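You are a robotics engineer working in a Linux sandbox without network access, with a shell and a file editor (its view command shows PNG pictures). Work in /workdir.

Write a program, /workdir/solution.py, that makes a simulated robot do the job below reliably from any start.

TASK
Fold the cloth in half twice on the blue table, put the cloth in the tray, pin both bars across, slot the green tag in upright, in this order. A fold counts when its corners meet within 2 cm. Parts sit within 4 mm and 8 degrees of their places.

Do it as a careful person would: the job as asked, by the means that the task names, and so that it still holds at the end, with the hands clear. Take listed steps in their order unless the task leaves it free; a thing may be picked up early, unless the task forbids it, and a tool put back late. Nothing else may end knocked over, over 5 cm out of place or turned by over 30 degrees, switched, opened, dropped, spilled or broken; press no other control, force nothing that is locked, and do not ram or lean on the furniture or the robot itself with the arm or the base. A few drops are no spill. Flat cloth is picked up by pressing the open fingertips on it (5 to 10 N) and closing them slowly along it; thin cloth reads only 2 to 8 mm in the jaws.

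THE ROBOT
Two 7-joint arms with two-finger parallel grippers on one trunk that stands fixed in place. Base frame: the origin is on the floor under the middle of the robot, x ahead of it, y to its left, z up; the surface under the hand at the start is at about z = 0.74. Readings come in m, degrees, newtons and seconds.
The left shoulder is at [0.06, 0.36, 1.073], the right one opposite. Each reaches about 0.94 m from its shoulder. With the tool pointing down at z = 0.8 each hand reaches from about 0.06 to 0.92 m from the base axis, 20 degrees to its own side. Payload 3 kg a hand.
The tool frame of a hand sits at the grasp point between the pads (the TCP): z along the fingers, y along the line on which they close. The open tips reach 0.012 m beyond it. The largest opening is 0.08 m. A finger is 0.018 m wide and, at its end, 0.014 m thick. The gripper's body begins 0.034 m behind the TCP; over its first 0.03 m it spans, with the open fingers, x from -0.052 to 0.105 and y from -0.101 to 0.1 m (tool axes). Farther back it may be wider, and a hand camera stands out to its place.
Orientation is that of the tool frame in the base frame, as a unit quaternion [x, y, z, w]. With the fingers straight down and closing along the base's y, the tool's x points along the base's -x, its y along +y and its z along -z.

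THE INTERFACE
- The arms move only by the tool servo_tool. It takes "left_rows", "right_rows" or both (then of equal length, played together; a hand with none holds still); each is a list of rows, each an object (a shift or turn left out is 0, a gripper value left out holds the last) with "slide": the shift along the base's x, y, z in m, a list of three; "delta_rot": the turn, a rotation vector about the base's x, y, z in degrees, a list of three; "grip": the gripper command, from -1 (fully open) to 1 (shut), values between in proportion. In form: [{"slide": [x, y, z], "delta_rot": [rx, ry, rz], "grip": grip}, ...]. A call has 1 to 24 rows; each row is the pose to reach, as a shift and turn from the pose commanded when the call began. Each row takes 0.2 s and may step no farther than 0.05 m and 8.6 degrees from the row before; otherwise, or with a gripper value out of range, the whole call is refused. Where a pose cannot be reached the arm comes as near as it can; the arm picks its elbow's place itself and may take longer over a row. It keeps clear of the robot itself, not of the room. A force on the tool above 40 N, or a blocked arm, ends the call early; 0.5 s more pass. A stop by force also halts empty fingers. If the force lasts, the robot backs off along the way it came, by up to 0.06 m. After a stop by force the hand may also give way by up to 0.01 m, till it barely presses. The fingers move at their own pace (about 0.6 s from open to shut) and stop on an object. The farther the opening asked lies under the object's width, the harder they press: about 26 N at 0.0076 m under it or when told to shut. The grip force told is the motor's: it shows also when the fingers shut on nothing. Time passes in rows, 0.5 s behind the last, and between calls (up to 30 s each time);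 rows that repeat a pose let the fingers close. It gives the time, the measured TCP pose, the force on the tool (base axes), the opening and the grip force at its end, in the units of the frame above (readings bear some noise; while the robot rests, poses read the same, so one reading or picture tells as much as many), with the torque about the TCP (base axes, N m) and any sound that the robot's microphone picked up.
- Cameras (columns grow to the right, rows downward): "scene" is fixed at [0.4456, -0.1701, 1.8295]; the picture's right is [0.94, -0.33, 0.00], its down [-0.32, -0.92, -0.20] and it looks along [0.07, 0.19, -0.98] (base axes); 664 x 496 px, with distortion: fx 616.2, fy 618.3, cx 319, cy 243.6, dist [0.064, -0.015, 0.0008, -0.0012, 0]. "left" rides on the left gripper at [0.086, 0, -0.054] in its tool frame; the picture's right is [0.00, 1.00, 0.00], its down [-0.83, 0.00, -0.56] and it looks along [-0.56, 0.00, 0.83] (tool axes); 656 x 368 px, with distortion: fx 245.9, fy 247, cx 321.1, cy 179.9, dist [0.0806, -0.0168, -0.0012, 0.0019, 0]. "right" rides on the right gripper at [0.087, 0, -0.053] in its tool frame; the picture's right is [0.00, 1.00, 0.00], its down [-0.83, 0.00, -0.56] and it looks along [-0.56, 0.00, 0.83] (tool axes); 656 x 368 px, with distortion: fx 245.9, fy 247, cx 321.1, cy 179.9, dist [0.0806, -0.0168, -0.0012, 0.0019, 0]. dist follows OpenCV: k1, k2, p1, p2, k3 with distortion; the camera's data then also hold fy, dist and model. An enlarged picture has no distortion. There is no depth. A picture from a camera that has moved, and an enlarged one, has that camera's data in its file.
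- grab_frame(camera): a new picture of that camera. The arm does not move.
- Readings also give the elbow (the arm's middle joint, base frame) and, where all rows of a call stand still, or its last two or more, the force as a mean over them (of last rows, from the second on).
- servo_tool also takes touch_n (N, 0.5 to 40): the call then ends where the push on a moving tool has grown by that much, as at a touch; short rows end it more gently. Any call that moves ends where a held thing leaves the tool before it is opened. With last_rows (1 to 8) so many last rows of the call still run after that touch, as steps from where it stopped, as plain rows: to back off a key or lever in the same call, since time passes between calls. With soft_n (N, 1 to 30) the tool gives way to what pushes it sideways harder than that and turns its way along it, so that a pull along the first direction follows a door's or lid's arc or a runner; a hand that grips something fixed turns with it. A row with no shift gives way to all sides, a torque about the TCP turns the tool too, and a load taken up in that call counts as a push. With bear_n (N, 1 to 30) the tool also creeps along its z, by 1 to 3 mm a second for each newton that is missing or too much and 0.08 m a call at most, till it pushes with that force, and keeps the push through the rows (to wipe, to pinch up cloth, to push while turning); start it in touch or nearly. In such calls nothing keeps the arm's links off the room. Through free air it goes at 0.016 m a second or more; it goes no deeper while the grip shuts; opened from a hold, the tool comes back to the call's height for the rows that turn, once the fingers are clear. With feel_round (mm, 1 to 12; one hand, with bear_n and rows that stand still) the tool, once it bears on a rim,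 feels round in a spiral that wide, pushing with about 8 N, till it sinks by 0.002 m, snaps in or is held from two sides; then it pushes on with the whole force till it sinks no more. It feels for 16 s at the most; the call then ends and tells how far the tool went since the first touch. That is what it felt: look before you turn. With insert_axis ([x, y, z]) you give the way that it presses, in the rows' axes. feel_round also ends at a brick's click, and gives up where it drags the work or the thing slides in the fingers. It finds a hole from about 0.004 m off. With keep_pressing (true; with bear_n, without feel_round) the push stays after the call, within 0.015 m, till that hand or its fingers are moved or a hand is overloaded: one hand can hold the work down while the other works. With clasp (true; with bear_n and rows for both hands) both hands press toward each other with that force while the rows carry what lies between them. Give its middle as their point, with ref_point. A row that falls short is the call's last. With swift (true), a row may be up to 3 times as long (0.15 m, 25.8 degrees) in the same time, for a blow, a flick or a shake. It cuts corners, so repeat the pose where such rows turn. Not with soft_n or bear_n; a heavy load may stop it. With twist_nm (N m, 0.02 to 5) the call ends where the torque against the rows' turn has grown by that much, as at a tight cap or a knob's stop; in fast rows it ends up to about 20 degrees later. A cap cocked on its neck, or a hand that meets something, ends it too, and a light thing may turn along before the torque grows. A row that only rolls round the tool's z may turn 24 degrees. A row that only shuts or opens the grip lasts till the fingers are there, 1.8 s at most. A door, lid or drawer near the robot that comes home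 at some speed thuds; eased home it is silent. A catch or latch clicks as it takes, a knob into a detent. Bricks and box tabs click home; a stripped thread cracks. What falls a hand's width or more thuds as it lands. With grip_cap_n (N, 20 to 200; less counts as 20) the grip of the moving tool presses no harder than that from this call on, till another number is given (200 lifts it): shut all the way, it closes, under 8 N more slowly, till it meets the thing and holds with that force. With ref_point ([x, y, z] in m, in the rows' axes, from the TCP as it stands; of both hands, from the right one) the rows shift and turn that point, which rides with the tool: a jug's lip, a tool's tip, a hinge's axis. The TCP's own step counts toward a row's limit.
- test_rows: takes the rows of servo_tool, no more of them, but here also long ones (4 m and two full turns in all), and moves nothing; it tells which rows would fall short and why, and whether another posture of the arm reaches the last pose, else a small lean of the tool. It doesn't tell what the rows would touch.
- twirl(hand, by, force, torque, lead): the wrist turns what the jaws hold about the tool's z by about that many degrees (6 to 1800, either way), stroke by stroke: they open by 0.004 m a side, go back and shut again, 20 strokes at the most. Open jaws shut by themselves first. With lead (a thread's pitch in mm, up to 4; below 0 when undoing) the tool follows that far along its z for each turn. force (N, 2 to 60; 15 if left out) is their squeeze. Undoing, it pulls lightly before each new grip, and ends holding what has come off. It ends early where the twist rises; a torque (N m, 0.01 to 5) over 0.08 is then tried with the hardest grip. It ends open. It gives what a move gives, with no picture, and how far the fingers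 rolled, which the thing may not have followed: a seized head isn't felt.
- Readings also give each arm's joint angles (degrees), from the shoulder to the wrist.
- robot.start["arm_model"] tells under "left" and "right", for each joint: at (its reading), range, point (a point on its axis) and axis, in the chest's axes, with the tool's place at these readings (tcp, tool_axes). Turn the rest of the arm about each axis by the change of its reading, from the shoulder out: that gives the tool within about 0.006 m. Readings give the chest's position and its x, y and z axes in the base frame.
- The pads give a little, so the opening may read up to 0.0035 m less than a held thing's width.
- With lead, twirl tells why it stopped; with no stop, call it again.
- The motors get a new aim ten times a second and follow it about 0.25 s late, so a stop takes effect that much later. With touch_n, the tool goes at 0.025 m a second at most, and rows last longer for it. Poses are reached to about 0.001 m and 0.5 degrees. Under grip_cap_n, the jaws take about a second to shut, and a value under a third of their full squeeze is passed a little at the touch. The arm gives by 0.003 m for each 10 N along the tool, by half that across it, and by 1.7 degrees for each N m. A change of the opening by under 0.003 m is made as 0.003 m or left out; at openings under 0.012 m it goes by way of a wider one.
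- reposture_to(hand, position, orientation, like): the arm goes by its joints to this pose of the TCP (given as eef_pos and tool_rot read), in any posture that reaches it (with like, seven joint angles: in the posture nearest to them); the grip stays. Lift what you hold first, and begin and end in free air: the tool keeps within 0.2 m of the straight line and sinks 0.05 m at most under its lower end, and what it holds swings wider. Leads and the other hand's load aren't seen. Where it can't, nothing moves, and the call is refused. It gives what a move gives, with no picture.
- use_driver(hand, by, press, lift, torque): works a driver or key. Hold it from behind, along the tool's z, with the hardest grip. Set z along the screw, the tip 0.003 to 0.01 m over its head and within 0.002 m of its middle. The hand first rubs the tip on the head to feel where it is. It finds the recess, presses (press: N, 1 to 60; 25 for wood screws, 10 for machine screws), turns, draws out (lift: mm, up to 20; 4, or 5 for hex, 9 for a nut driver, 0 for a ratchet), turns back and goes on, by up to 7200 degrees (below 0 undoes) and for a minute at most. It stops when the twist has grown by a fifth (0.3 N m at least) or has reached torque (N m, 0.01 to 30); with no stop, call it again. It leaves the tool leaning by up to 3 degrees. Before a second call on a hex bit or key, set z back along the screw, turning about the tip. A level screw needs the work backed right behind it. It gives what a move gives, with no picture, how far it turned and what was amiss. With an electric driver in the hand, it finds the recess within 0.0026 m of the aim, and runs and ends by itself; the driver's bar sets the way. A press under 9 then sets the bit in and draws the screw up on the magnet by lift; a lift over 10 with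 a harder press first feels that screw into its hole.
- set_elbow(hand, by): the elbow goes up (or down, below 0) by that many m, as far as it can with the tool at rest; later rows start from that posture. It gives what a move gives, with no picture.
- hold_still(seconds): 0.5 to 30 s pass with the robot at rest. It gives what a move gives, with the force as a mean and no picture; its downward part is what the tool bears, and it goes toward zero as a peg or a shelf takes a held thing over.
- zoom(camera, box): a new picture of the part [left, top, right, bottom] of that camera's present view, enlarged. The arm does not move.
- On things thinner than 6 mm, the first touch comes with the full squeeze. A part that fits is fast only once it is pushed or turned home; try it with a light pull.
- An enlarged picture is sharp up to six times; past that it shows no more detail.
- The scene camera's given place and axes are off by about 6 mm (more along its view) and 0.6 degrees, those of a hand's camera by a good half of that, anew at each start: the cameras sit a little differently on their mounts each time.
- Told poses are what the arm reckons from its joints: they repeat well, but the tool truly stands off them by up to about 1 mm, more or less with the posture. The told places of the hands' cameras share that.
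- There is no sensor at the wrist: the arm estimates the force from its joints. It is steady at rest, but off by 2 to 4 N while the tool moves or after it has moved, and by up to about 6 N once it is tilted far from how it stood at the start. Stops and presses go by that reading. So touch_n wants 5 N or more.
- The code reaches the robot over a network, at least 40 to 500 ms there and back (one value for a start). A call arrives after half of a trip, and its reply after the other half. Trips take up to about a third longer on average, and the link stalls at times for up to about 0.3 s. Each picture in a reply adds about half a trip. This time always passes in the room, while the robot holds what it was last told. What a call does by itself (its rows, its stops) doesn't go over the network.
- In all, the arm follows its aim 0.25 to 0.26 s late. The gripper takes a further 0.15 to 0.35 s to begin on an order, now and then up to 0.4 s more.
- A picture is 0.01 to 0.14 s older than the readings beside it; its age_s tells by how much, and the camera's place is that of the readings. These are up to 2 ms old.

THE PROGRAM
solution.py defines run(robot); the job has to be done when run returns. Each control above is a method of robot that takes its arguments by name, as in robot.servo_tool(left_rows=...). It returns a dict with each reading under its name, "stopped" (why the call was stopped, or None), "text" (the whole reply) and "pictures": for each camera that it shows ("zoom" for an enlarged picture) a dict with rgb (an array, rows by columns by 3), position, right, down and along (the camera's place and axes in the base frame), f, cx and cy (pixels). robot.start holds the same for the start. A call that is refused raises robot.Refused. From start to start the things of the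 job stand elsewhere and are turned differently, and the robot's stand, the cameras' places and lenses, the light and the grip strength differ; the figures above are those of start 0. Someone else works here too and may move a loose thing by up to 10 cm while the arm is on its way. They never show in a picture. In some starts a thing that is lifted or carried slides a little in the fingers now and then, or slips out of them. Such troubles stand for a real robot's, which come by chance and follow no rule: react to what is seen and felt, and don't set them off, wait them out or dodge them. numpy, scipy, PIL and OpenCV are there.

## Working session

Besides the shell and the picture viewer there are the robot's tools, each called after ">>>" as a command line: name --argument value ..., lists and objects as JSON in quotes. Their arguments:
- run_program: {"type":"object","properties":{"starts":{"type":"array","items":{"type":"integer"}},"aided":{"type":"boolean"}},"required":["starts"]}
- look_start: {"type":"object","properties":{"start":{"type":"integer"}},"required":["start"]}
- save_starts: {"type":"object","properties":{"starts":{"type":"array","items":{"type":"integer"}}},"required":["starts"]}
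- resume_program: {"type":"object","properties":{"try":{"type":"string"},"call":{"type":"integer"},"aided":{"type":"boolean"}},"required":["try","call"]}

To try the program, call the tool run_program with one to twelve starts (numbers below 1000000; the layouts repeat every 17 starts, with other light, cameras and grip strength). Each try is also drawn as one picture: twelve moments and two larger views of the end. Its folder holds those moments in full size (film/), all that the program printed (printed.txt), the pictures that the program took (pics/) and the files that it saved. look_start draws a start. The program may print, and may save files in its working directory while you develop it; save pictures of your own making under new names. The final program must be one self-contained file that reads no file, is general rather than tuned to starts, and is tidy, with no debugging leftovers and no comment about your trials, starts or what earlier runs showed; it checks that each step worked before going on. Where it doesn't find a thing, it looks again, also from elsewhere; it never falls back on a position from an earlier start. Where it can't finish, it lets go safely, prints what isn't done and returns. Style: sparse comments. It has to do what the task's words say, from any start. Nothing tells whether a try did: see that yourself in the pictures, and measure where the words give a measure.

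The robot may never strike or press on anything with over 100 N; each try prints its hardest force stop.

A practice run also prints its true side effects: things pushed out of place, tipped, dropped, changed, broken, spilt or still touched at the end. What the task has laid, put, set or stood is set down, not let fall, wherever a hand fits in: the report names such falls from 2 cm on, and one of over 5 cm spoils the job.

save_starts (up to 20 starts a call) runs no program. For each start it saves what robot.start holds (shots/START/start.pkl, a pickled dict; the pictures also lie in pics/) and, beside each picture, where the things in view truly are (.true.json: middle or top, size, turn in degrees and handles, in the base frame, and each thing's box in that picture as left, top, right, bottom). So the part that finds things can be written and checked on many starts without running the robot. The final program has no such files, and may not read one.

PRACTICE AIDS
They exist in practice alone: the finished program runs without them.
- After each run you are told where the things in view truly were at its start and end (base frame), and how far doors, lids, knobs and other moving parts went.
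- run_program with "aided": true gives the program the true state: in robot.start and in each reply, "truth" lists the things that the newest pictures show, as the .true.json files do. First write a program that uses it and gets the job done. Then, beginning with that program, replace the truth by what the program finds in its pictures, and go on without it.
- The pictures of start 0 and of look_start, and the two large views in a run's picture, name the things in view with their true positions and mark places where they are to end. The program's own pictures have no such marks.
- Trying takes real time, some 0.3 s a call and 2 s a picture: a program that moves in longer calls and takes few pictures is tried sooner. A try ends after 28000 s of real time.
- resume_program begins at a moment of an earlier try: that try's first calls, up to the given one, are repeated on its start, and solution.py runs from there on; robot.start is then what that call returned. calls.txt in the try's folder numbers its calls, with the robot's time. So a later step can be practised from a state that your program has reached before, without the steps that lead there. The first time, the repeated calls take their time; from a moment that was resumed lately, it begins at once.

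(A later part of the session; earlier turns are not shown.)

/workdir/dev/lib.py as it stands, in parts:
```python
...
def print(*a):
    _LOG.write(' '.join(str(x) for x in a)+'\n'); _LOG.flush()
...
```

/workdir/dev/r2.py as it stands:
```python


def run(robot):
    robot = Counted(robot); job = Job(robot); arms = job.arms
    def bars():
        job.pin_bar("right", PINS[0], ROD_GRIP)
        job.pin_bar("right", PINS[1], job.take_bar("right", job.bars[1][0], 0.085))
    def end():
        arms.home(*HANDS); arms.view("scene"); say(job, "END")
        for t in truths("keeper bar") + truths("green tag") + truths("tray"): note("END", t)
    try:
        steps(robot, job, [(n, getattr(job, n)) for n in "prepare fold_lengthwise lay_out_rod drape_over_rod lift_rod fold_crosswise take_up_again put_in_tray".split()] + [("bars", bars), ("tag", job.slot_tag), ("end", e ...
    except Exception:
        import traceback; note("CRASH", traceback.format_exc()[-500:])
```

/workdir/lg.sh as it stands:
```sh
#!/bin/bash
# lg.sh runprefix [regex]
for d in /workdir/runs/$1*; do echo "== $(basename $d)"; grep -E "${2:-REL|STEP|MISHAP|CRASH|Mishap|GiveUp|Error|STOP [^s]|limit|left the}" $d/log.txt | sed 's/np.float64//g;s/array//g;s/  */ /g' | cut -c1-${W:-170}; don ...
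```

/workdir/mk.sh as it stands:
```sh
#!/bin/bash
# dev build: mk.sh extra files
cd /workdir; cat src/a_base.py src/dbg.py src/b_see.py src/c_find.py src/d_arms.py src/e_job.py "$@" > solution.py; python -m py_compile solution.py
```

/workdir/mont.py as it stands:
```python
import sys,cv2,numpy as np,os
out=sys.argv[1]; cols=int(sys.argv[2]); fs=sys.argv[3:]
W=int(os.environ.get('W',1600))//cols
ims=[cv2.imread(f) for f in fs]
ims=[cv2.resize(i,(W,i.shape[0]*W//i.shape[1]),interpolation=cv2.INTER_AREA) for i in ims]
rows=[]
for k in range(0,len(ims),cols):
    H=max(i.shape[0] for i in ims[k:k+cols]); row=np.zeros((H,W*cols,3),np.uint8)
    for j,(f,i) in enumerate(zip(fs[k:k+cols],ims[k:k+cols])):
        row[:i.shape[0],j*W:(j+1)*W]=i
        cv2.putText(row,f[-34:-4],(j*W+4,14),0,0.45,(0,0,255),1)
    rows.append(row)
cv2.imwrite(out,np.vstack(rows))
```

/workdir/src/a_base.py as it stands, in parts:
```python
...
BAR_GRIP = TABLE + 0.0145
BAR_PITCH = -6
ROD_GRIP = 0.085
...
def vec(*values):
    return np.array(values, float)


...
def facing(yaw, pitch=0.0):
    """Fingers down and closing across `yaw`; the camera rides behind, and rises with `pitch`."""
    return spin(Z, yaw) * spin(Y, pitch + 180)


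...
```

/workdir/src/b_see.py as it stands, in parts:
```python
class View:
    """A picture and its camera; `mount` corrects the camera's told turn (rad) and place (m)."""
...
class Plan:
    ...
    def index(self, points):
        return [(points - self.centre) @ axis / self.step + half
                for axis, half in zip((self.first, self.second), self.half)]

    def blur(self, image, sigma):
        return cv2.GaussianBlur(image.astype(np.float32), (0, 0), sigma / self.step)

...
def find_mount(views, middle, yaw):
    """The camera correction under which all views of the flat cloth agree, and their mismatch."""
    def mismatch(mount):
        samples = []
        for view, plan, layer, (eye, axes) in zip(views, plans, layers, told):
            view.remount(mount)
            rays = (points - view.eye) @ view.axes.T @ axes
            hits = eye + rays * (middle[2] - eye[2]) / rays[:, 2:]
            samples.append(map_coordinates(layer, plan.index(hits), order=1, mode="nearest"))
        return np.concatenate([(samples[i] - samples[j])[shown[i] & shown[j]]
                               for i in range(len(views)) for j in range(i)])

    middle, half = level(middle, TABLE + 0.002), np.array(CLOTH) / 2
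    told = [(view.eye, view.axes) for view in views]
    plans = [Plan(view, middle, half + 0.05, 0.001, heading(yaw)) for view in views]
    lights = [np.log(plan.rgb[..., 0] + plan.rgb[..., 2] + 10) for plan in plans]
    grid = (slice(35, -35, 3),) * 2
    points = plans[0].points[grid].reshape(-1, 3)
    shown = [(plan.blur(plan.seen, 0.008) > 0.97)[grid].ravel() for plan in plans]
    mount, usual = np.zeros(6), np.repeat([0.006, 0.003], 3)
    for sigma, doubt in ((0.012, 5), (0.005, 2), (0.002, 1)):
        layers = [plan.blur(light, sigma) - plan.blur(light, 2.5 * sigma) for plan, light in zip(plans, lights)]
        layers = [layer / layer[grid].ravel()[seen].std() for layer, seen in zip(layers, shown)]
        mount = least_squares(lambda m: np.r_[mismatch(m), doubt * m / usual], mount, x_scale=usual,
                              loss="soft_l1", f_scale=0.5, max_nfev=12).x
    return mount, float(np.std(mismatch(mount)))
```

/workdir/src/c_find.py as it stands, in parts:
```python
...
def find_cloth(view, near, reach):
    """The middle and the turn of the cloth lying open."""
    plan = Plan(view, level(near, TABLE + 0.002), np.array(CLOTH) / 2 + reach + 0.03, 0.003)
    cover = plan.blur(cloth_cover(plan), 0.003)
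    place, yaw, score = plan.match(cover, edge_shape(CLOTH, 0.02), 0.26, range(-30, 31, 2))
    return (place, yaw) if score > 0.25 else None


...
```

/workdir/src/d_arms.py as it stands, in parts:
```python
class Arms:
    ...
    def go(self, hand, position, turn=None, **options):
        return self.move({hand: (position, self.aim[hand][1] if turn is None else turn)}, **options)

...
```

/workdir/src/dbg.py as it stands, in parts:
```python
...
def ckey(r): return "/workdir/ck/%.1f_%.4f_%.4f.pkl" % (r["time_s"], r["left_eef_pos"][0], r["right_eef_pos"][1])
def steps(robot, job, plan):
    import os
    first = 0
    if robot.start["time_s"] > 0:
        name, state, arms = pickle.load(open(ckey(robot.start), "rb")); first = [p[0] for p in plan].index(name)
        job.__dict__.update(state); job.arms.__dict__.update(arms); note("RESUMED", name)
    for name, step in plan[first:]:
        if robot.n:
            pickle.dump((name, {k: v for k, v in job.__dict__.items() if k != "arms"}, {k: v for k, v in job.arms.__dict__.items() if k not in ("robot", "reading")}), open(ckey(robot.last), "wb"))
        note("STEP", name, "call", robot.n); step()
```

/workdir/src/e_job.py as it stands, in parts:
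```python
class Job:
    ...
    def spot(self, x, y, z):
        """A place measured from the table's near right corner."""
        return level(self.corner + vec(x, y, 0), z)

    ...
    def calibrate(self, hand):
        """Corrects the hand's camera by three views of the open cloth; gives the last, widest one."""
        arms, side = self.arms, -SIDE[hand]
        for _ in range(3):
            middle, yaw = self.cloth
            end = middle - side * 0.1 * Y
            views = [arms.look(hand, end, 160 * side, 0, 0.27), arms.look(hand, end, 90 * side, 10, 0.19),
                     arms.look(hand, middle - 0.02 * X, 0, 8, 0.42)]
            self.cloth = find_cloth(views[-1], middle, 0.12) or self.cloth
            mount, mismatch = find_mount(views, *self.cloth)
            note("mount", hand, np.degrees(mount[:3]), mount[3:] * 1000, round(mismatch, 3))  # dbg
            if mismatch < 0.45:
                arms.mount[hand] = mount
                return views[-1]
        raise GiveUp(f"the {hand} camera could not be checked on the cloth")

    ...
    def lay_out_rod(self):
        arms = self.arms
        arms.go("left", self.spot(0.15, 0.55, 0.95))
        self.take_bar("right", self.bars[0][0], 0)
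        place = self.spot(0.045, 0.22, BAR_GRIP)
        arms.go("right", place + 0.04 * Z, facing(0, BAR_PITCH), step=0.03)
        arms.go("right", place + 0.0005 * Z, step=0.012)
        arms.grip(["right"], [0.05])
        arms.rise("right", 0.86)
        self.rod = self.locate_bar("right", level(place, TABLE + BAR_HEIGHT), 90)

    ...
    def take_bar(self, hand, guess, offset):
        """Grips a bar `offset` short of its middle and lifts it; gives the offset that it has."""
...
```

>>> run_program --starts '[0,4]' --aided true

```text
start 0: the program ran to its end; ended at 40 s after 20 calls; force stops 0; side effects: none; picture: runs/065_start0/film.png
truly, at the start (base frame, m): cloth middle [0.53, -0.129, 0.741], its own corners [[0.395, 0.058, 0.741], [0.396, -0.302, 0.742], [0.656, -0.311, 0.741], [0.655, 0.049, 0.741]], 100% lying open; blue table top [0.649, 0.315, 0.74], turned -90.0 degrees; tray top [0.545, 0.215, 0.744], turned -90.0 degrees; keeper bar middle [0.703, -0.179, 0.748], turned -86.0 degrees; keeper bar middle [0.805, -0.166, 0.748], turned -99.0 degrees; green tag middle [0.705, 0.03, 0.78], turned -90.0 degrees; tray middle [0.539, 0.215, 0.767], turned -90.0 degrees; leaflet middle [0.843, 0.325, 0.873], turned -90.0 degrees; swatch pad middle [0.6, 0.415, 0.752], turned -180.0 degrees; binding roll middle [0.46, 0.415, 0.756], turned 90.0 degrees; red tag middle [0.765, 0.03, 0.78], turned -90.0 degrees; brown mailer right inner wall middle [0.52, 0.514, 0.741], turned to 0.0 degrees (shut 90.0, open 0.0); brown mailer right wall top middle [0.52, 0.545, 0.741], turned to 0.0 degrees (shut 90.0, open 0.0); brown mailer right back ear middle [0.612, 0.582, 0.741], turned to 0.0 degrees (shut 90.0, open 0.0); brown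 mailer right outer wall middle [0.52, 0.578, 0.741], turned to 0.0 degrees (shut 90.0, open 0.0)
truly, at the end (base frame, m): cloth middle [0.53, -0.129, 0.741], its own corners [[0.395, 0.058, 0.741], [0.396, -0.302, 0.742], [0.656, -0.311, 0.741], [0.655, 0.049, 0.741]], 100% lying open; blue table top [0.649, 0.315, 0.74], turned -90.0 degrees; tray top [0.545, 0.215, 0.744], turned -90.0 degrees; keeper bar middle [0.703, -0.179, 0.748], turned -86.0 degrees; keeper bar middle [0.805, -0.166, 0.748], turned -99.0 degrees; green tag middle [0.705, 0.03, 0.78], turned -90.0 degrees; binding roll middle [0.46, 0.415, 0.756], turned 90.0 degrees; brown mailer right front ear middle [0.428, 0.582, 0.741], turned to -0.0 degrees (shut 90.0, open 0.0); brown mailer right inner wall middle [0.52, 0.514, 0.741], turned to 0.0 degrees (shut 90.0, open 0.0); brown mailer right wall top middle [0.52, 0.545, 0.741], turned to 0.0 degrees (shut 90.0, open 0.0); brown mailer right outer wall middle [0.52, 0.578, 0.741], turned to 0.0 degrees (shut 90.0, open 0.0); swatch pad middle [0.6, 0.415, 0.752], turned -180.0 degrees; brown mailer front wall middle [0.427, 0.71, 0.741], turned to 0.0 degrees (shut 90.0, open 0.0); brown mailer right back ear middle [0.612, 0.582, 0.741], turned to 0.0 degrees (shut 90.0, open 0.0); brown mailer middle [0.52, 0.71, 0.741], turned -90.0 degrees; tray middle [0.539, 0.215, 0.767], turned -90.0 degrees
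truly, parts that move: brown mailer right inner wall turns from 90 (shut) to 0 (open) degrees: 0 at the start, 0 to 0 on the way, 0 at the end; brown mailer right wall top turns from 90 (shut) to 0 (open) degrees: 0 at the start, 0 to 0 on the way, 0 at the end; brown mailer right back ear turns from 90 (shut) to 0 (open) degrees: 0 at the start, 0 to 0 on the way, 0 at the end; brown mailer right outer wall turns from 90 (shut) to 0 (open) degrees: 0 at the start, 0 to 0 on the way, 0 at the end; brown mailer back wall turns from 90 (shut) to 0 (open) degrees: -0 at the start, -0 to -0 on the way, -0 at the end; brown mailer right lid wing turns from 90 (shut) to 0 (open) degrees: 0 at the start, 0 to 0 on the way, 0 at the end; brown mailer right front ear turns from 90 (shut) to 0 (open) degrees: -0 at the start, -0 to -0 on the way, -0 at the end; brown mailer front wall turns from 90 (shut) to 0 (open) degrees: 0 at the start, 0 to 0 on the way, 0 at the end

start 4: the program ran to its end; ended at 68 s after 34 calls; force stops 0; side effects: none; picture: runs/065_start4/film.png
truly, at the start (base frame, m): cloth middle [0.523, -0.036, 0.741], its own corners [[0.398, 0.158, 0.741], [0.38, -0.202, 0.742], [0.639, -0.224, 0.741], [0.657, 0.135, 0.741]], 100% lying open; blue table top [0.649, 0.415, 0.74], turned -90.0 degrees; tray top [0.545, 0.315, 0.744], turned -90.0 degrees; keeper bar middle [0.705, -0.045, 0.748], turned -92.0 degrees; keeper bar middle [0.76, -0.064, 0.748], turned -92.0 degrees; green tag middle [0.705, 0.13, 0.78], turned -90.0 degrees; tray middle [0.539, 0.315, 0.767], turned -90.0 degrees; swatch pad middle [0.6, 0.515, 0.752], turned -180.0 degrees; binding roll middle [0.46, 0.515, 0.756], turned 90.0 degrees; leaflet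 middle [0.843, 0.425, 0.873], turned -90.0 degrees; red tag middle [0.765, 0.13, 0.78], turned -90.0 degrees; brown mailer right inner wall middle [0.52, 0.614, 0.741], turned to 0.0 degrees (shut 90.0, open 0.0); brown mailer right wall top middle [0.52, 0.645, 0.741], turned to 0.0 degrees (shut 90.0, open 0.0); brown mailer right outer wall middle [0.52, 0.678, 0.741], turned to 0.0 degrees (shut 90.0, open 0.0); brown mailer right back ear middle [0.611, 0.682, 0.741], turned to 0.0 degrees (shut 90.0, open 0.0); label roll middle [0.898, -0.18, 0.76], turned 90.0 degrees
truly, at the end (base frame, m): cloth middle [0.523, -0.036, 0.741], its own corners [[0.398, 0.158, 0.741], [0.38, -0.202, 0.742], [0.639, -0.224, 0.741], [0.657, 0.135, 0.741]], 100% lying open; blue table top [0.649, 0.415, 0.74], turned -90.0 degrees; tray top [0.545, 0.315, 0.744], turned -90.0 degrees; keeper bar middle [0.705, -0.045, 0.748], turned -92.0 degrees; keeper bar middle [0.76, -0.064, 0.748], turned -92.0 degrees; green tag middle [0.705, 0.13, 0.78], turned -90.0 degrees; binding roll middle [0.46, 0.515, 0.756], turned 90.0 degrees; brown mailer right inner wall middle [0.52, 0.614, 0.741], turned to 0.0 degrees (shut 90.0, open 0.0); swatch pad middle [0.6, 0.515, 0.752], turned -180.0 degrees; brown mailer right wall top middle [0.52, 0.645, 0.741], turned to 0.0 degrees (shut 90.0, open 0.0); brown mailer right front ear middle [0.428, 0.682, 0.741], turned to -0.0 degrees (shut 90.0, open 0.0); brown mailer right outer wall middle [0.52, 0.678, 0.741], turned to 0.0 degrees (shut 90.0, open 0.0); tray middle [0.539, 0.315, 0.767], turned -90.0 degrees; brown mailer right back ear middle [0.611, 0.682, 0.741], turned to 0.0 degrees (shut 90.0, open 0.0); brown mailer middle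 [0.52, 0.81, 0.741], turned -90.0 degrees
truly, parts that move: brown mailer right inner wall turns from 90 (shut) to 0 (open) degrees: 0 at the start, 0 to 0 on the way, 0 at the end; brown mailer right wall top turns from 90 (shut) to 0 (open) degrees: 0 at the start, 0 to 0 on the way, 0 at the end; brown mailer right outer wall turns from 90 (shut) to 0 (open) degrees: 0 at the start, 0 to 0 on the way, 0 at the end; brown mailer right back ear turns from 90 (shut) to 0 (open) degrees: 0 at the start, 0 to 0 on the way, 0 at the end; brown mailer right front ear turns from 90 (shut) to 0 (open) degrees: -0 at the start, -0 to -0 on the way, -0 at the end
```

```bash
cd /workdir; for n in 0 4; do grep -v " pic " runs/065_start$n/log.txt | tail -22 | cut -c1-250; done
```

```text
  22.7   mv l [ 544.8  232.1 1024. ] w80.0 F[0.5, 0.5, -0.7] 
  22.7 tray 0.31 0.65 [-0.4   0.57 -0.    0.87]
  22.7 ERR tray [0.4 1. ] -0.0
  26.4   mv l [ 419.7  504.5 1050.5] w80.0 F[0.2, -0.4, -0.4] 
  31.4   mv r [ 556.9 -233.1  932.7] w80.0 F[-2.1, -1.6, -0.9] 
  34.8   mv r [ 531.1 -197.5  857.5] w80.0 F[0.6, -1.5, -0.3] 
  36.1   mv r [ 530.6 -197.9  879.7] w80.0 F[0.4, -0.9, -1.5] 
  39.5   mv r [ 465.4 -124.3 1078.6] w80.0 F[-1.0, -0.5, -1.6] 
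  39.5 mount right [ 0.22  0.33 -0.35] [-1.32  4.32 -2.86] 0.183
  39.5 bar 0.19
  39.5 bar 0.18
  39.5 ERR tray [0.4 1. ] -0.0
  39.5 ERR tag [ -4.  -15.2] 0.0
  39.5 survey [ 0.35 -0.35  0.74] (array([ 0.52, -0.12,  0.74]), 0.0) (array([0.55, 0.22, 0.78]), np.float64(-0.004016829145134808)) (array([0.7 , 0.01, 0.81]), 90) [(array([ 0.7 , -0.17,  0.76]), 96.0), (array([ 0.8 , -0.16,  0.76]), 81.0)]
  39.5 ERR corner [-4.  2.]
  39.5 CRASH s() if k not in ("robot", "reading")}), open(ckey(robot.last), "wb"))
                                                                                                                                                                    ~~~~^^^^^^^^^^^^
  File "solution.py", line 168, in ckey
    def ckey(r): return "/workdir/ck/%.1f_%.4f_%.4f.pkl" % (r["time_s"], r["left_eef_pos"][0], r["right_eef_pos"][1])
                                                            ~^^^^^^^^^^
KeyError: 'time_s'

  38.8   mv r [ 450.5  -33.6 1078.2] w80.1 F[0.2, -2.5, -0.3] 
  38.8 mount right [ 1.81  0.46 -4.05] [  7.69  -4.47 -20.39] 1.012
  45.5   mv r [ 548.6 -153.1  933. ] w80.1 F[0.3, -0.8, 1.6] 
  48.9   mv r [ 522.2 -117.2  857.8] w80.1 F[0.3, -1.1, 0.6] 
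  50.0   mv r [ 522.  -117.3  880.3] w80.1 F[-0.4, -0.1, 1.5] 
  53.3   mv r [ 456.4  -43.1 1078.7] w80.1 F[0.5, -2.2, -0.3] 
  53.3 mount right [ 1.48  0.61 -3.75] [  8.1   -4.11 -15.32] 0.93
  60.2   mv r [ 548.8 -153.3  932.7] w80.1 F[0.2, -0.8, 1.1] 
  63.6   mv r [ 522.2 -117.1  857.8] w80.1 F[1.5, -2.4, 1.6] 
  64.8   mv r [ 522.1 -117.1  880.4] w80.1 F[2.4, -2.3, 0.0] 
  68.0   mv r [ 456.6  -43.1 1078.3] w80.1 F[-0.2, -3.0, -0.5] 
  68.0 mount right [ 1.17  0.53 -3.26] [  7.37  -3.11 -11.9 ] 0.863
  68.0 CRASH ^^^^^^^^^^^^^^^^^^^^^^^^^^^^^^^^^^^^^^^^^^^^^^^^^^^^^^^^^^^^^^^^^^^^^^^^^^^^^^^^^^^^^^^^^^^^^^^^
  File "solution.py", line 178, in steps
    note("STEP", name, "call", robot.n); step()
                                         ~~~~^^
  File "solution.py", line 611, in prepare
    view = self.calibrate("right")
  File "solution.py", line 602, in calibrate
    raise GiveUp(f"the {hand} camera could not be checked on the cloth")
<run_path>.GiveUp: the right camera could not be checked on the cloth
```

```bash
cd /workdir; grep -E "mount|survey" runs/065_start4/log.txt | cut -c1-200; python mont.py view/a.png 3 runs/065_start4/00[2-4]_l.png runs/065_start4/00[6-8]_r.png; cat t_cal.py
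```

```text
   2.4 survey [ 0.35 -0.24  0.74] (array([ 0.53, -0.03,  0.74]), -4.0) (array([0.54, 0.32, 0.78]), np.float64(-0.01432924172771668)) (array([0.69, 0.13, 0.81]), 90) [(array([ 0.7 , -0.03,  0.76]), 87.
  17.6 mount left [ 0.52  0.24 -0.23] [ 2.11  2.01 -5.33] 0.183
  38.8 mount right [ 1.81  0.46 -4.05] [  7.69  -4.47 -20.39] 1.012
  53.3 mount right [ 1.48  0.61 -3.75] [  8.1   -4.11 -15.32] 0.93
  68.0 mount right [ 1.17  0.53 -3.26] [  7.37  -3.11 -11.9 ] 0.863
import glob,pickle,time,sys
exec(open('src/a_base.py').read()+open('src/b_see.py').read()+open('src/c_find.py').read())
np.set_printoptions(precision=1,suppress=True,linewidth=200)
for d in sorted(glob.glob('runs/062_*')):
    L=lambda n: pickle.load(open(glob.glob(f'{d}/*_{n}.pkl')[0],'rb'))
    T=L('scene')['truth']; th=lambda n:[t for t in T if t['name']==n]
    c=th('cloth')[0]; k=np.array(c['own_corners']); yaw=bearing(k[0]+k[3]-k[1]-k[2])-90; M={}
    tray=vec(*th('tray')[0]['top']); O=level(tray,0)-vec(.545,.215,0); print(d)
    for h in 'LR':
        t=time.time(); vs=[View(L(h+'cal%d'%i),rows=FINGER_ROW) for i in range(3)]
        m,e=find_mount(vs,k.mean(0),yaw); M[h]=m
        v=View(L(h+'cal2'),m,FINGER_ROW); p,y=find_cloth(v,k.mean(0),0.05); E=find_cloth_ends(v,p,y)
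        print(' ',h,np.degrees(m[:3])*10,m[3:]*1000,'%.3f'%e,'%.1fs'%(time.time()-t),'ends',None if E is None else ((E[0]-(k[0]+k[3])/2)[:2]*1000,(E[1]-(k[1]+k[2])/2)[:2]*1000))
    for n in ('Ltray0','Ltray90'):
        r=find_tray(View(L(n),M['L'],FINGER_ROW),tray+vec(.02,.01,0),0.05); print('  ',n,r and ((r[0]-tray)[:2]*1000,round(r[1],2)))
    r=find_tag(View(L('Ltag'),M['L'],FINGER_ROW),O+vec(.7,.03,0),0.05); print('   tag',r and ((r[0]-O-vec(.705,.03,0))[:2]*1000,round(r[1],2)))
    B=sorted(th('keeper bar'),key=lambda t:t['centre'][0])
    for i in (0,1):
        v=View(L('Rbar%d'%i),M['R'],FINGER_ROW); c=vec(*B[i]['centre']); r=find_bars(v,c,0.03)
        p,y=min(r,key=lambda b:np.linalg.norm(b[0]-c)); hs=[find_hole(v,p+heading(y)*s*HOLE,heading(y)) for s in (-1,1)]
        print('   bar',i,(p-c)[:2]*1000,wrap(y-B[i]['yaw'],180),[h is not None for h in hs],None if any(h is None for h in hs) else (((hs[0]+hs[1])/2-c)[:2]*1000,round(wrap(bearing(hs[1]-hs[0])-B[i]['yaw'],180),1),round(np.linalg.norm(hs[1]-hs[0])*1000,1)))
```

View /workdir/view/a.png

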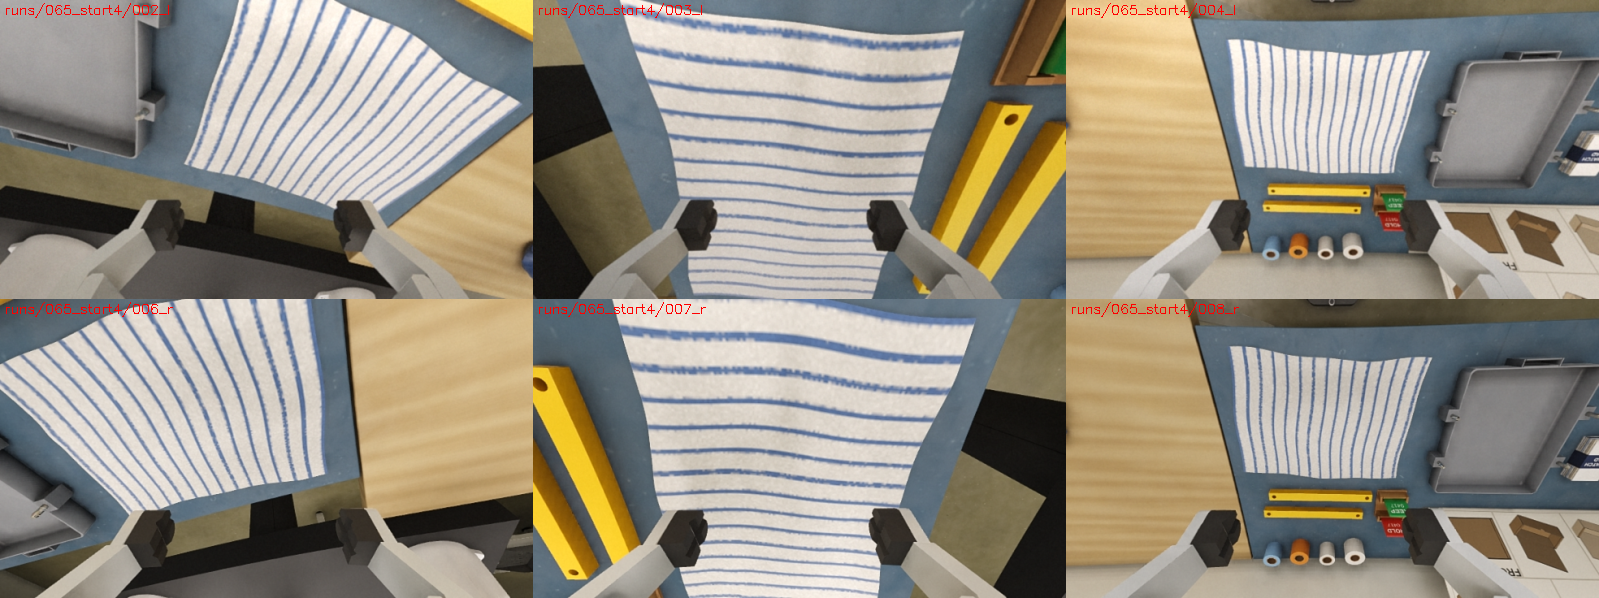

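```bash
cd /workdir; cat > t_cal.py <<'E'
import glob,pickle,time,sys
src=open('src/a_base.py').read()+open('src/b_see.py').read()+open('src/c_find.py').read()
if len(sys.argv)>1: src=src.replace('max_nfev=12).x','max_nfev=12).x; print("   ",sigma,np.degrees(mount[:3])*10,mount[3:]*1000,np.std(mismatch(mount)))')
exec(src)
np.set_printoptions(precision=1,suppress=True,linewidth=200)
note=lambda *a:None
def load(f):
    P=pickle.load(open(f,'rb'))
    if P.get('rgb') is None: P['rgb']=cv2.imread(f[:-4]+'.png')[:,:,::-1]
    return P
for d in sorted(glob.glob(sys.argv[1] if len(sys.argv)>1 else 'runs/06[45]_*')):
    L=open(d+'/log.txt').read().split('\n'); pics=[]
    for l in L:
        w=l.split()
        if len(w)>2 and w[1]=='pic': pics.append(w[2])
        if len(w)>2 and w[1]=='mount':
            Ps=[load(f'{d}/{p}.pkl') for p in pics[-3:]]; vs=[View(P,jaws=0.08) for P in Ps]
            c=[t for t in Ps[-1]['truth'] if t['name']=='cloth'][0]; r=find_cloth(vs[-1],vec(*c['centre']),0.12)
            t=time.time(); m,e=find_mount(vs,*r)
            print(d[5:],w[2],(r[0]-c['centre'])[:2]*1000,np.degrees(m[:3])*10,m[3:]*1000,'%.3f %.1fs'%(e,time.time()-t))
E
python t_cal.py runs/065_start4
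```

```text
    0.012 [16.9  0.4 14.6] [  1.1  -2.9 -24.3] 0.4125239
    0.005 [ 5.1  2.8 -2.1] [ 2.4  2.  -5.4] 0.17850767
    0.002 [ 5.1  2.5 -2.4] [ 2.1  2.  -5.3] 0.18307833
065_start4 left [-6.  3.] [ 5.1  2.5 -2.4] [ 2.1  2.  -5.3] 0.183 1.7s
    0.012 [ 15.1  -0.1 -17.6] [  7.2  -4.5 -37.4] 0.39700553
    0.005 [ 17.4   5.1 -44.8] [  7.8  -4.3 -23. ] 0.7722935
    0.002 [ 18.    6.7 -42.7] [  8.7  -4.7 -19. ] 0.99885637
065_start4 right [ 0. -6.] [ 18.    6.7 -42.7] [  8.7  -4.7 -19. ] 0.999 1.6s
    0.012 [ 12.8  -2.9 -12.7] [  5.2  -4.1 -30.7] 0.38482562
    0.005 [ 15.9   8.3 -43.2] [  9.1  -4.8 -17.2] 0.70300853
    0.002 [ 12.2   6.9 -35.6] [  8.3  -3.5 -12.3] 0.8723962
065_start4 right [ 0. -6.] [ 12.2   6.9 -35.6] [  8.3  -3.5 -12.3] 0.872 1.7s
    0.012 [13.6 -6.3 -7.1] [  2.8  -5.5 -27. ] 0.39932954
    0.005 [ 12.3   7.3 -34.8] [  8.4  -3.8 -11.9] 0.6477036
    0.002 [  7.1   4.1 -23.9] [ 6.2 -2.1 -4.5] 0.70519495
065_start4 right [ 0. -6.] [  7.1   4.1 -23.9] [ 6.2 -2.1 -4.5] 0.705 2.0s
```

```bash
cd /workdir; python - <<'E'
s=open('src/b_see.py').read()
a=s.index("    mount, usual = np.zeros(6)")
s=s[:a]+'''    usual, fits = np.repeat([0.006, 0.003], 3), []
    for mount in np.r_[np.zeros((1, 6)), 2 * np.diag(usual), -2 * np.diag(usual)]:
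        for sigma, doubt in ((0.006, 4), (0.002, 1)):
            layers = [plan.blur(light, sigma) - plan.blur(light, 2.5 * sigma) for plan, light in zip(plans, lights)]
            layers = [layer / layer[grid].ravel()[seen].std() for layer, seen in zip(layers, shown)]
            mount = least_squares(lambda m: np.r_[mismatch(m), doubt * m / usual], mount, x_scale=usual,
                                  loss="soft_l1", f_scale=0.5, max_nfev=12).x
        if np.std(mismatch(mount)) < 0.45:
            note("mismatch", np.std(mismatch(mount)))  # dbg
            return mount
    return None
'''
s=s.replace("usual, fits = np.repeat([0.006, 0.003], 3), []","usual = np.repeat([0.006, 0.003], 3)").replace("The camera correction under which all views of the flat cloth agree, and their mismatch.","The camera correction under which all views of the flat cloth agree, if there is one.")
open('src/b_see.py','w').write(s)
s=open('src/e_job.py').read()
s=s.replace('''            mount, mismatch = find_mount(views, *self.cloth)
            note("mount", hand, np.degrees(mount[:3]), mount[3:] * 1000, round(mismatch, 3))  # dbg
            if mismatch < 0.45:
''','''            mount = find_mount(views, *self.cloth)
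            note("mount", hand, mount is not None and (np.degrees(mount[:3]), mount[3:] * 1000))  # dbg
            if mount is not None:
''')
open('src/e_job.py','w').write(s)
s=open('src/dbg.py').read()
s=s.replace('''        if robot.n:
''','''        if robot.n:
            job.arms.reading = robot.hold_still(seconds=0.5)
''')
open('src/dbg.py','w').write(s)
s=open('t_cal.py').read()
s=s.replace("m,e=find_mount(vs,*r)","m=find_mount(vs,*r); e=N[-1]").replace("note=lambda *a:None","N=[];note=lambda *a:N.append(a[1])")
open('t_cal.py','w').write(s)
E
python t_cal.py; ./mk.sh dev/r2.py
```

```text
064_start102 left [ 0. -6.] [-2.6 -1.8 -1.5] [3.  1.3 9.2] 0.177 0.8s
064_start102 right [ 0. -6.] [-2.8 -4.2  5.9] [ 2.1  1.2 -1.2] 0.166 1.0s
064_start103 left [ 3. -3.] [ 0.9 -1.2 -5.7] [ 1.2 -2.6 -4.6] 0.159 1.2s
064_start103 right [-3.  0.] [-0.6 -1.4 -0.7] [ 0.3  4.5 -4.9] 0.145 1.0s
064_start104 left [-3.  3.] [ 1.1  2.2 -7.1] [-2.2  1.6  1.1] 0.185 1.0s
064_start104 right [0. 6.] [-1.9  3.3  1.7] [-2.2  1.4  4. ] 0.167 0.9s
064_start106 left [-3.  3.] [ 2.1  2.8 -3.8] [-0.2  1.   0.1] 0.198 0.9s
064_start106 right [6. 3.] [-3.8  0.8  1.1] [-2.6 -3.8  2.4] 0.197 1.1s
064_start107 left [0. 0.] [ 0.5  4.2 -3.9] [ 0.8  1.  -3.6] 0.171 0.9s
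064_start107 right [3. 0.] [-1.8 -0.2 -4. ] [ 2.   0.7 -0.5] 0.156 0.8s
064_start110 left [3. 0.] [-1.1 -3.1  6.6] [-1.7 -0.9 -0.9] 0.189 1.2s
064_start110 right [3. 3.] [-4.3  1.7  0.7] [-0.7 -0.4  6.7] 0.169 0.8s
065_start0 left [0. 3.] [ 1.4  5.6 -1. ] [ 0.7 -0.8 -0.5] 0.191 1.1s
065_start0 right [-6.  6.] [ 2.1  3.2 -3.3] [-1.4  4.4 -2.9] 0.183 0.9s
065_start4 left [-6.  3.] [ 5.2  2.4 -2.3] [ 2.1  2.  -5.3] 0.183 0.8s
065_start4 right [ 0. -6.] [-2.  -1.9 -6.4] [2.9 1.3 4.7] 0.149 0.9s
065_start4 right [ 0. -6.] [-1.8 -2.5 -4.7] [2.6 0.9 4.5] 0.151 1.0s
065_start4 right [ 0. -6.] [-1.7 -3.  -3.7] [2.3 1.1 4.5] 0.155 1.1s
```

>>> run_program --starts '[0,4]' --aided true

```text
start 0: the program ran to its end; ended at 84 s after 41 calls; force stops 0; side effects: none; picture: runs/066_start0/film.png
truly, at the start (base frame, m): cloth middle [0.53, -0.129, 0.741], its own corners [[0.395, 0.058, 0.741], [0.396, -0.302, 0.742], [0.656, -0.311, 0.741], [0.655, 0.049, 0.741]], 100% lying open; blue table top [0.649, 0.315, 0.74], turned -90.0 degrees; tray top [0.545, 0.215, 0.744], turned -90.0 degrees; keeper bar middle [0.703, -0.179, 0.748], turned -86.0 degrees; keeper bar middle [0.805, -0.166, 0.748], turned -99.0 degrees; green tag middle [0.705, 0.03, 0.78], turned -90.0 degrees; tray middle [0.539, 0.215, 0.767], turned -90.0 degrees; leaflet middle [0.843, 0.325, 0.873], turned -90.0 degrees; swatch pad middle [0.6, 0.415, 0.752], turned -180.0 degrees; binding roll middle [0.46, 0.415, 0.756], turned 90.0 degrees; red tag middle [0.765, 0.03, 0.78], turned -90.0 degrees; brown mailer right inner wall middle [0.52, 0.514, 0.741], turned to 0.0 degrees (shut 90.0, open 0.0); brown mailer right wall top middle [0.52, 0.545, 0.741], turned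 to 0.0 degrees (shut 90.0, open 0.0); brown mailer right back ear middle [0.612, 0.582, 0.741], turned to 0.0 degrees (shut 90.0, open 0.0); brown mailer right outer wall middle [0.52, 0.578, 0.741], turned to 0.0 degrees (shut 90.0, open 0.0)
truly, at the end (base frame, m): cloth middle [0.577, -0.132, 0.742], its own corners [[0.636, 0.055, 0.741], [0.635, -0.304, 0.741], [0.64, -0.313, 0.742], [0.635, 0.046, 0.743]], 54% lying open; blue table top [0.649, 0.315, 0.74], turned -90.0 degrees; tray top [0.545, 0.215, 0.744], turned -90.0 degrees; keeper bar middle [0.703, -0.179, 0.748], turned -86.0 degrees; keeper bar middle [0.805, -0.166, 0.748], turned -99.0 degrees; green tag middle [0.705, 0.03, 0.78], turned -90.0 degrees; tray middle [0.539, 0.215, 0.767], turned -90.0 degrees; label roll middle [0.89, -0.205, 0.76], turned 90.0 degrees; label roll middle [0.898, -0.13, 0.76], turned 90.0 degrees; red tag middle [0.765, 0.03, 0.78], turned -90.0 degrees; label roll middle [0.898, -0.28, 0.76], turned 90.0 degrees; label roll middle [0.89, -0.055, 0.76], turned 90.0 degrees; swatch pad middle [0.6, 0.415, 0.752], turned -180.0 degrees; brown mailer right inner wall middle [0.52, 0.514, 0.741], turned to 0.0 degrees (shut 90.0, open 0.0); leaflet middle [0.843, 0.325, 0.873], turned -90.0 degrees; brown mailer right wall top middle [0.52, 0.545, 0.741], turned to 0.0 degrees (shut 90.0, open 0.0)
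truly, parts that move: brown mailer right inner wall turns from 90 (shut) to 0 (open) degrees: 0 at the start, 0 to 0 on the way, 0 at the end; brown mailer right wall top turns from 90 (shut) to 0 (open) degrees: 0 at the start, 0 to 0 on the way, 0 at the end; brown mailer right back ear turns from 90 (shut) to 0 (open) degrees: 0 at the start, 0 to 0 on the way, 0 at the end; brown mailer right outer wall turns from 90 (shut) to 0 (open) degrees: 0 at the start, 0 to 0 on the way, 0 at the end; brown mailer back wall turns from 90 (shut) to 0 (open) degrees: -0 at the start, -0 to -0 on the way, -0 at the end; brown mailer right lid wing turns from 90 (shut) to 0 (open) degrees: 0 at the start, 0 to 0 on the way, 0 at the end; brown mailer right front ear turns from 90 (shut) to 0 (open) degrees: -0 at the start, -0 to -0 on the way, -0 at the end; brown mailer front wall turns from 90 (shut) to 0 (open) degrees: 0 at the start, 0 to 0 on the way, 0 at the end

start 4: the program ran to its end; ended at 91 s after 41 calls; force stops 0; side effects: none; picture: runs/066_start4/film.png
truly, at the start (base frame, m): cloth middle [0.523, -0.036, 0.741], its own corners [[0.398, 0.158, 0.741], [0.38, -0.202, 0.742], [0.639, -0.224, 0.741], [0.657, 0.135, 0.741]], 100% lying open; blue table top [0.649, 0.415, 0.74], turned -90.0 degrees; tray top [0.545, 0.315, 0.744], turned -90.0 degrees; keeper bar middle [0.705, -0.045, 0.748], turned -92.0 degrees; keeper bar middle [0.76, -0.064, 0.748], turned -92.0 degrees; green tag middle [0.705, 0.13, 0.78], turned -90.0 degrees; tray middle [0.539, 0.315, 0.767], turned -90.0 degrees; swatch pad middle [0.6, 0.515, 0.752], turned -180.0 degrees; binding roll middle [0.46, 0.515, 0.756], turned 90.0 degrees; leaflet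 middle [0.843, 0.425, 0.873], turned -90.0 degrees; red tag middle [0.765, 0.13, 0.78], turned -90.0 degrees; brown mailer right inner wall middle [0.52, 0.614, 0.741], turned to 0.0 degrees (shut 90.0, open 0.0); brown mailer right wall top middle [0.52, 0.645, 0.741], turned to 0.0 degrees (shut 90.0, open 0.0); brown mailer right outer wall middle [0.52, 0.678, 0.741], turned to 0.0 degrees (shut 90.0, open 0.0); brown mailer right back ear middle [0.611, 0.682, 0.741], turned to 0.0 degrees (shut 90.0, open 0.0); label roll middle [0.898, -0.18, 0.76], turned 90.0 degrees
truly, at the end (base frame, m): cloth middle [0.58, -0.034, 0.742], its own corners [[0.641, 0.152, 0.741], [0.637, -0.206, 0.741], [0.642, -0.214, 0.742], [0.639, 0.144, 0.743]], 53% lying open; blue table top [0.649, 0.415, 0.74], turned -90.0 degrees; keeper bar middle [0.705, -0.045, 0.748], turned -92.0 degrees; keeper bar middle [0.76, -0.064, 0.748], turned -92.0 degrees; green tag middle [0.705, 0.13, 0.78], turned -90.0 degrees; red tag middle [0.765, 0.13, 0.78], turned -90.0 degrees; tray middle [0.539, 0.315, 0.767], turned -90.0 degrees; label roll middle [0.898, -0.03, 0.76], turned 90.0 degrees; label roll middle [0.89, -0.105, 0.76], turned 90.0 degrees; label roll middle [0.89, 0.045, 0.76], turned 90.0 degrees; label roll middle [0.898, -0.18, 0.76], turned 90.0 degrees; binding roll middle [0.46, 0.515, 0.756], turned 90.0 degrees; brown mailer right inner wall middle [0.52, 0.614, 0.741], turned to 0.0 degrees (shut 90.0, open 0.0); leaflet middle [0.843, 0.425, 0.873], turned -90.0 degrees; brown mailer right wall top middle [0.52, 0.645, 0.741], turned to 0.0 degrees (shut 90.0, open 0.0); brown mailer right outer wall middle [0.52, 0.678, 0.741], turned to 0.0 degrees (shut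 90.0, open 0.0)
truly, parts that move: brown mailer right inner wall turns from 90 (shut) to 0 (open) degrees: 0 at the start, 0 to 0 on the way, 0 at the end; brown mailer right wall top turns from 90 (shut) to 0 (open) degrees: 0 at the start, 0 to 0 on the way, 0 at the end; brown mailer right outer wall turns from 90 (shut) to 0 (open) degrees: 0 at the start, 0 to 0 on the way, 0 at the end; brown mailer right back ear turns from 90 (shut) to 0 (open) degrees: 0 at the start, 0 to 0 on the way, 0 at the end; brown mailer right front ear turns from 90 (shut) to 0 (open) degrees: -0 at the start, -0 to -0 on the way, -0 at the end
```

```bash
cd /workdir; ./lg.sh 066 "REL|STEP|ERR end|CRASH|Mishap|GiveUp|Error|STOP [^s]|limit|left the|seat"
```

```text
== 066_start0
 0.0 STEP prepare call 0
 38.6 STEP fold_lengthwise call 21
 45.3 ERR end left (([ 1. , -0.8]), 263) true [[395.0, 58.0, 741.0], [655.0, 49.0, 741.0]]
 45.3 ERR end right (([-2.3, 4. ]), 264) true [[656.0, -311.0, 741.0], [396.0, -302.0, 742.0]]
 71.6 REL fold1 L [ 1. 9. -2.] R [-5. 9. -1.] from hands [ 111. -1. -118.] from rod None top 0.757
 71.6 STEP lay_out_rod call 35
 83.9 CRASH ^^^^^^^^^^^^^^^^^^^^^^^^^^^^^^^^^^^^^^^^^^^^^^^^^^^^^^^^^^^^^^^^^^^^^^^^^^^^^^^^^^^^^^^^^^^^
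 note("STEP", name, "call", robot.n); step()
 raise Mishap("the bar has been moved")
<run_path>.Mishap: the bar has been moved
== 066_start4
 0.0 STEP prepare call 0
 37.7 STEP fold_lengthwise call 21
 43.7 ERR end left (([1. , 0.8]), 262) true [[398.0, 158.0, 741.0], [657.0, 135.0, 741.0]]
 43.7 ERR end right (([-0.6, 3.5]), 262) true [[639.0, -224.0, 741.0], [380.0, -202.0, 742.0]]
 79.2 REL fold1 L [ 2. 8. -2.] R [-5. 8. -1.] from hands [ 111. -2. -118.] from rod None top 0.757
 79.2 STEP lay_out_rod call 35
 90.7 CRASH ^^^^^^^^^^^^^^^^^^^^^^^^^^^^^^^^^^^^^^^^^^^^^^^^^^^^^^^^^^^^^^^^^^^^^^^^^^^^^^^^^^^^^^^^^^^^
 note("STEP", name, "call", robot.n); step()
 raise Mishap("the bar has been moved")
<run_path>.Mishap: the bar has been moved
```

```bash
cd /workdir; python - <<'E'
s=open('src/e_job.py').read()
s=s.replace('''        self.take_bar("right", self.bars[0][0], 0)
        place = self.spot(0.045, 0.22, BAR_GRIP)
        arms.go("right", place + 0.04 * Z, facing(0, BAR_PITCH), step=0.03)
        arms.go("right", place + 0.0005 * Z, step=0.012)
''','''        offset = self.take_bar("right", self.bars[0][0], ROD_GRIP)
        place = self.spot(0.045, 0.22, BAR_GRIP)
        arms.go("right", place - offset * X + 0.04 * Z, facing(0, BAR_PITCH), step=0.03)
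        arms.go("right", place - offset * X + 0.0005 * Z, step=0.012)
''')
open('src/e_job.py','w').write(s)
E
./mk.sh dev/r2.py
```

```text
(no output)
```

>>> resume_program --try "066_start0" --call 35 --aided true

```text
start 0: the program ran to its end; ended at 73 s after 0 calls; force stops 0; side effects: none; picture: runs/067_start0/film.png
truly, at the start (base frame, m): cloth middle [0.53, -0.129, 0.741], its own corners [[0.395, 0.058, 0.741], [0.396, -0.302, 0.742], [0.656, -0.311, 0.741], [0.655, 0.049, 0.741]], 100% lying open; blue table top [0.649, 0.315, 0.74], turned -90.0 degrees; tray top [0.545, 0.215, 0.744], turned -90.0 degrees; keeper bar middle [0.703, -0.179, 0.748], turned -86.0 degrees; keeper bar middle [0.805, -0.166, 0.748], turned -99.0 degrees; green tag middle [0.705, 0.03, 0.78], turned -90.0 degrees; tray middle [0.539, 0.215, 0.767], turned -90.0 degrees; leaflet middle [0.843, 0.325, 0.873], turned -90.0 degrees; swatch pad middle [0.6, 0.415, 0.752], turned -180.0 degrees; binding roll middle [0.46, 0.415, 0.756], turned 90.0 degrees; red tag middle [0.765, 0.03, 0.78], turned -90.0 degrees; brown mailer right inner wall middle [0.52, 0.514, 0.741], turned to 0.0 degrees (shut 90.0, open 0.0); brown mailer right wall top middle [0.52, 0.545, 0.741], turned to 0.0 degrees (shut 90.0, open 0.0); brown mailer right back ear middle [0.612, 0.582, 0.741], turned to 0.0 degrees (shut 90.0, open 0.0); brown mailer right outer wall middle [0.52, 0.578, 0.741], turned to 0.0 degrees (shut 90.0, open 0.0)
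truly, at the end (base frame, m): cloth middle [0.577, -0.132, 0.742], its own corners [[0.636, 0.055, 0.741], [0.635, -0.304, 0.741], [0.64, -0.313, 0.742], [0.635, 0.046, 0.743]], 54% lying open; blue table top [0.649, 0.315, 0.74], turned -90.0 degrees; tray top [0.545, 0.215, 0.744], turned -90.0 degrees; keeper bar middle [0.703, -0.179, 0.748], turned -86.0 degrees; keeper bar middle [0.805, -0.166, 0.748], turned -99.0 degrees; green tag middle [0.705, 0.03, 0.78], turned -90.0 degrees; tray middle [0.539, 0.215, 0.767], turned -90.0 degrees; red tag middle [0.765, 0.03, 0.78], turned -90.0 degrees; label roll middle [0.89, -0.055, 0.76], turned 90.0 degrees; label roll middle [0.89, -0.205, 0.76], turned 90.0 degrees; label roll middle [0.898, -0.28, 0.76], turned 90.0 degrees; label roll middle [0.898, -0.13, 0.76], turned 90.0 degrees; binding roll middle [0.46, 0.415, 0.756], turned 90.0 degrees; swatch pad middle [0.6, 0.415, 0.752], turned -180.0 degrees; leaflet middle [0.843, 0.325, 0.873], turned -90.0 degrees
truly, parts that move: brown mailer right inner wall turns from 90 (shut) to 0 (open) degrees: 0 at the start, 0 to 0 on the way, 0 at the end; brown mailer right wall top turns from 90 (shut) to 0 (open) degrees: 0 at the start, 0 to 0 on the way, 0 at the end; brown mailer right back ear turns from 90 (shut) to 0 (open) degrees: 0 at the start, 0 to 0 on the way, 0 at the end; brown mailer right outer wall turns from 90 (shut) to 0 (open) degrees: 0 at the start, 0 to 0 on the way, 0 at the end; brown mailer back wall turns from 90 (shut) to 0 (open) degrees: -0 at the start, -0 to -0 on the way, -0 at the end; brown mailer right lid wing turns from 90 (shut) to 0 (open) degrees: 0 at the start, 0 to 0 on the way, 0 at the end
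```

```bash
cd /workdir; ./lg.sh 067 "REL|STEP|ERR end|CRASH|Mishap|GiveUp|Error|STOP [^s]|limit|left the|seat"
```

```text
== 067_start0
 0.0 CRASH ^^^^^^^^^^^^^^^^^^^^^^^^^^^^^^^^^^^^^^^^^^^^^^^^^^^^^^^^^^^^^^^^^^^^^^^^^^^^^^^^^^^^^^^^^^^^^^^^^^^^^^^^^^^^^^^^^^^^^^^^^^^^^^^^^^^^^^^^^^^^^^^^^^^^^^^^^^^^^^^
FileNotFoundError: [Errno 2] No such file or directory: '/workdir/ck/73.2_0.5254_-0.2753.pkl'
```

```bash
cd /workdir; ls ck; sed -n 30,38p runs/066_start0/calls.txt | cut -c1-120; head -5 runs/066_start0/calls.txt | cut -c1-200
```

```text
40.2_0.4200_-0.0337.pkl
41.4_0.4200_-0.1241.pkl
73.2_0.5252_-0.2751.pkl
80.6_0.5281_-0.1778.pkl
30 63.6 s servo_tool
31 68.4 s servo_tool
32 70.1 s servo_tool
33 71.6 s servo_tool
34 71.9 s grab_frame
35 73.2 s hold_still
36 75.2 s servo_tool
37 76.2 s servo_tool
38 79.5 s servo_tool
1 2.3 s servo_tool
2 2.5 s grab_frame
3 4.6 s servo_tool
4 9.5 s servo_tool
5 9.7 s grab_frame
```

```bash
cd /workdir; python - <<'E'
s=open('src/dbg.py').read()
s=s.replace('''pickle.load(open(ckey(robot.start), "rb"))''','''pickle.load(open(min(glob.glob(ckey(robot.start).split("_")[0] + "_*"), key=lambda f: np.abs(np.array(f[:-4].split("_")[1:], float) - np.array(ckey(robot.start)[:-4].split("_")[1:], float)).sum()), "rb"))''').replace("    import os\n","    import glob\n")
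open('src/dbg.py','w').write(s)
E
./mk.sh dev/r2.py
```

```text
(no output)
```

>>> resume_program --try "066_start0" --call 35 --aided true

```text
start 0: the program ran to its end; ended at 117 s after 24 calls; force stops 0; side effects: ticking is still touched; picture: runs/068_start0/film.png
truly, at the start (base frame, m): cloth middle [0.53, -0.129, 0.741], its own corners [[0.395, 0.058, 0.741], [0.396, -0.302, 0.742], [0.656, -0.311, 0.741], [0.655, 0.049, 0.741]], 100% lying open; blue table top [0.649, 0.315, 0.74], turned -90.0 degrees; tray top [0.545, 0.215, 0.744], turned -90.0 degrees; keeper bar middle [0.703, -0.179, 0.748], turned -86.0 degrees; keeper bar middle [0.805, -0.166, 0.748], turned -99.0 degrees; green tag middle [0.705, 0.03, 0.78], turned -90.0 degrees; tray middle [0.539, 0.215, 0.767], turned -90.0 degrees; leaflet middle [0.843, 0.325, 0.873], turned -90.0 degrees; swatch pad middle [0.6, 0.415, 0.752], turned -180.0 degrees; binding roll middle [0.46, 0.415, 0.756], turned 90.0 degrees; red tag middle [0.765, 0.03, 0.78], turned -90.0 degrees; brown mailer right inner wall middle [0.52, 0.514, 0.741], turned to 0.0 degrees (shut 90.0, open 0.0); brown mailer right wall top middle [0.52, 0.545, 0.741], turned to 0.0 degrees (shut 90.0, open 0.0); brown mailer right back ear middle [0.612, 0.582, 0.741], turned to 0.0 degrees (shut 90.0, open 0.0); brown mailer right outer wall middle [0.52, 0.578, 0.741], turned to 0.0 degrees (shut 90.0, open 0.0)
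truly, at the end (base frame, m): cloth middle [0.575, -0.131, 0.742], its own corners [[0.641, 0.051, 0.741], [0.622, -0.306, 0.741], [0.627, -0.314, 0.742], [0.637, 0.041, 0.743]], 49% lying open; blue table top [0.649, 0.315, 0.74], turned -90.0 degrees; tray top [0.545, 0.215, 0.744], turned -90.0 degrees; keeper bar middle [0.391, -0.13, 0.748], turned 180.0 degrees; keeper bar middle [0.805, -0.166, 0.748], turned -99.0 degrees; green tag middle [0.705, 0.03, 0.78], turned -90.0 degrees; tray middle [0.539, 0.215, 0.767], turned -90.0 degrees; red tag middle [0.765, 0.03, 0.78], turned -90.0 degrees; label roll middle [0.89, -0.055, 0.76], turned 90.0 degrees; label roll middle [0.89, -0.205, 0.76], turned 90.0 degrees; label roll middle [0.898, -0.28, 0.76], turned 90.0 degrees; label roll middle [0.898, -0.13, 0.76], turned 90.0 degrees; swatch pad middle [0.6, 0.415, 0.752], turned -180.0 degrees; binding roll middle [0.46, 0.415, 0.756], turned 90.0 degrees; leaflet middle [0.843, 0.325, 0.873], turned -90.0 degrees
truly, parts that move: brown mailer right inner wall turns from 90 (shut) to 0 (open) degrees: 0 at the start, 0 to 0 on the way, 0 at the end; brown mailer right wall top turns from 90 (shut) to 0 (open) degrees: 0 at the start, 0 to 0 on the way, 0 at the end; brown mailer right back ear turns from 90 (shut) to 0 (open) degrees: 0 at the start, 0 to 0 on the way, 0 at the end; brown mailer right outer wall turns from 90 (shut) to 0 (open) degrees: 0 at the start, 0 to 0 on the way, 0 at the end; brown mailer right front ear turns from 90 (shut) to 0 (open) degrees: -0 at the start, -0 to -0 on the way, -0 at the end
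```

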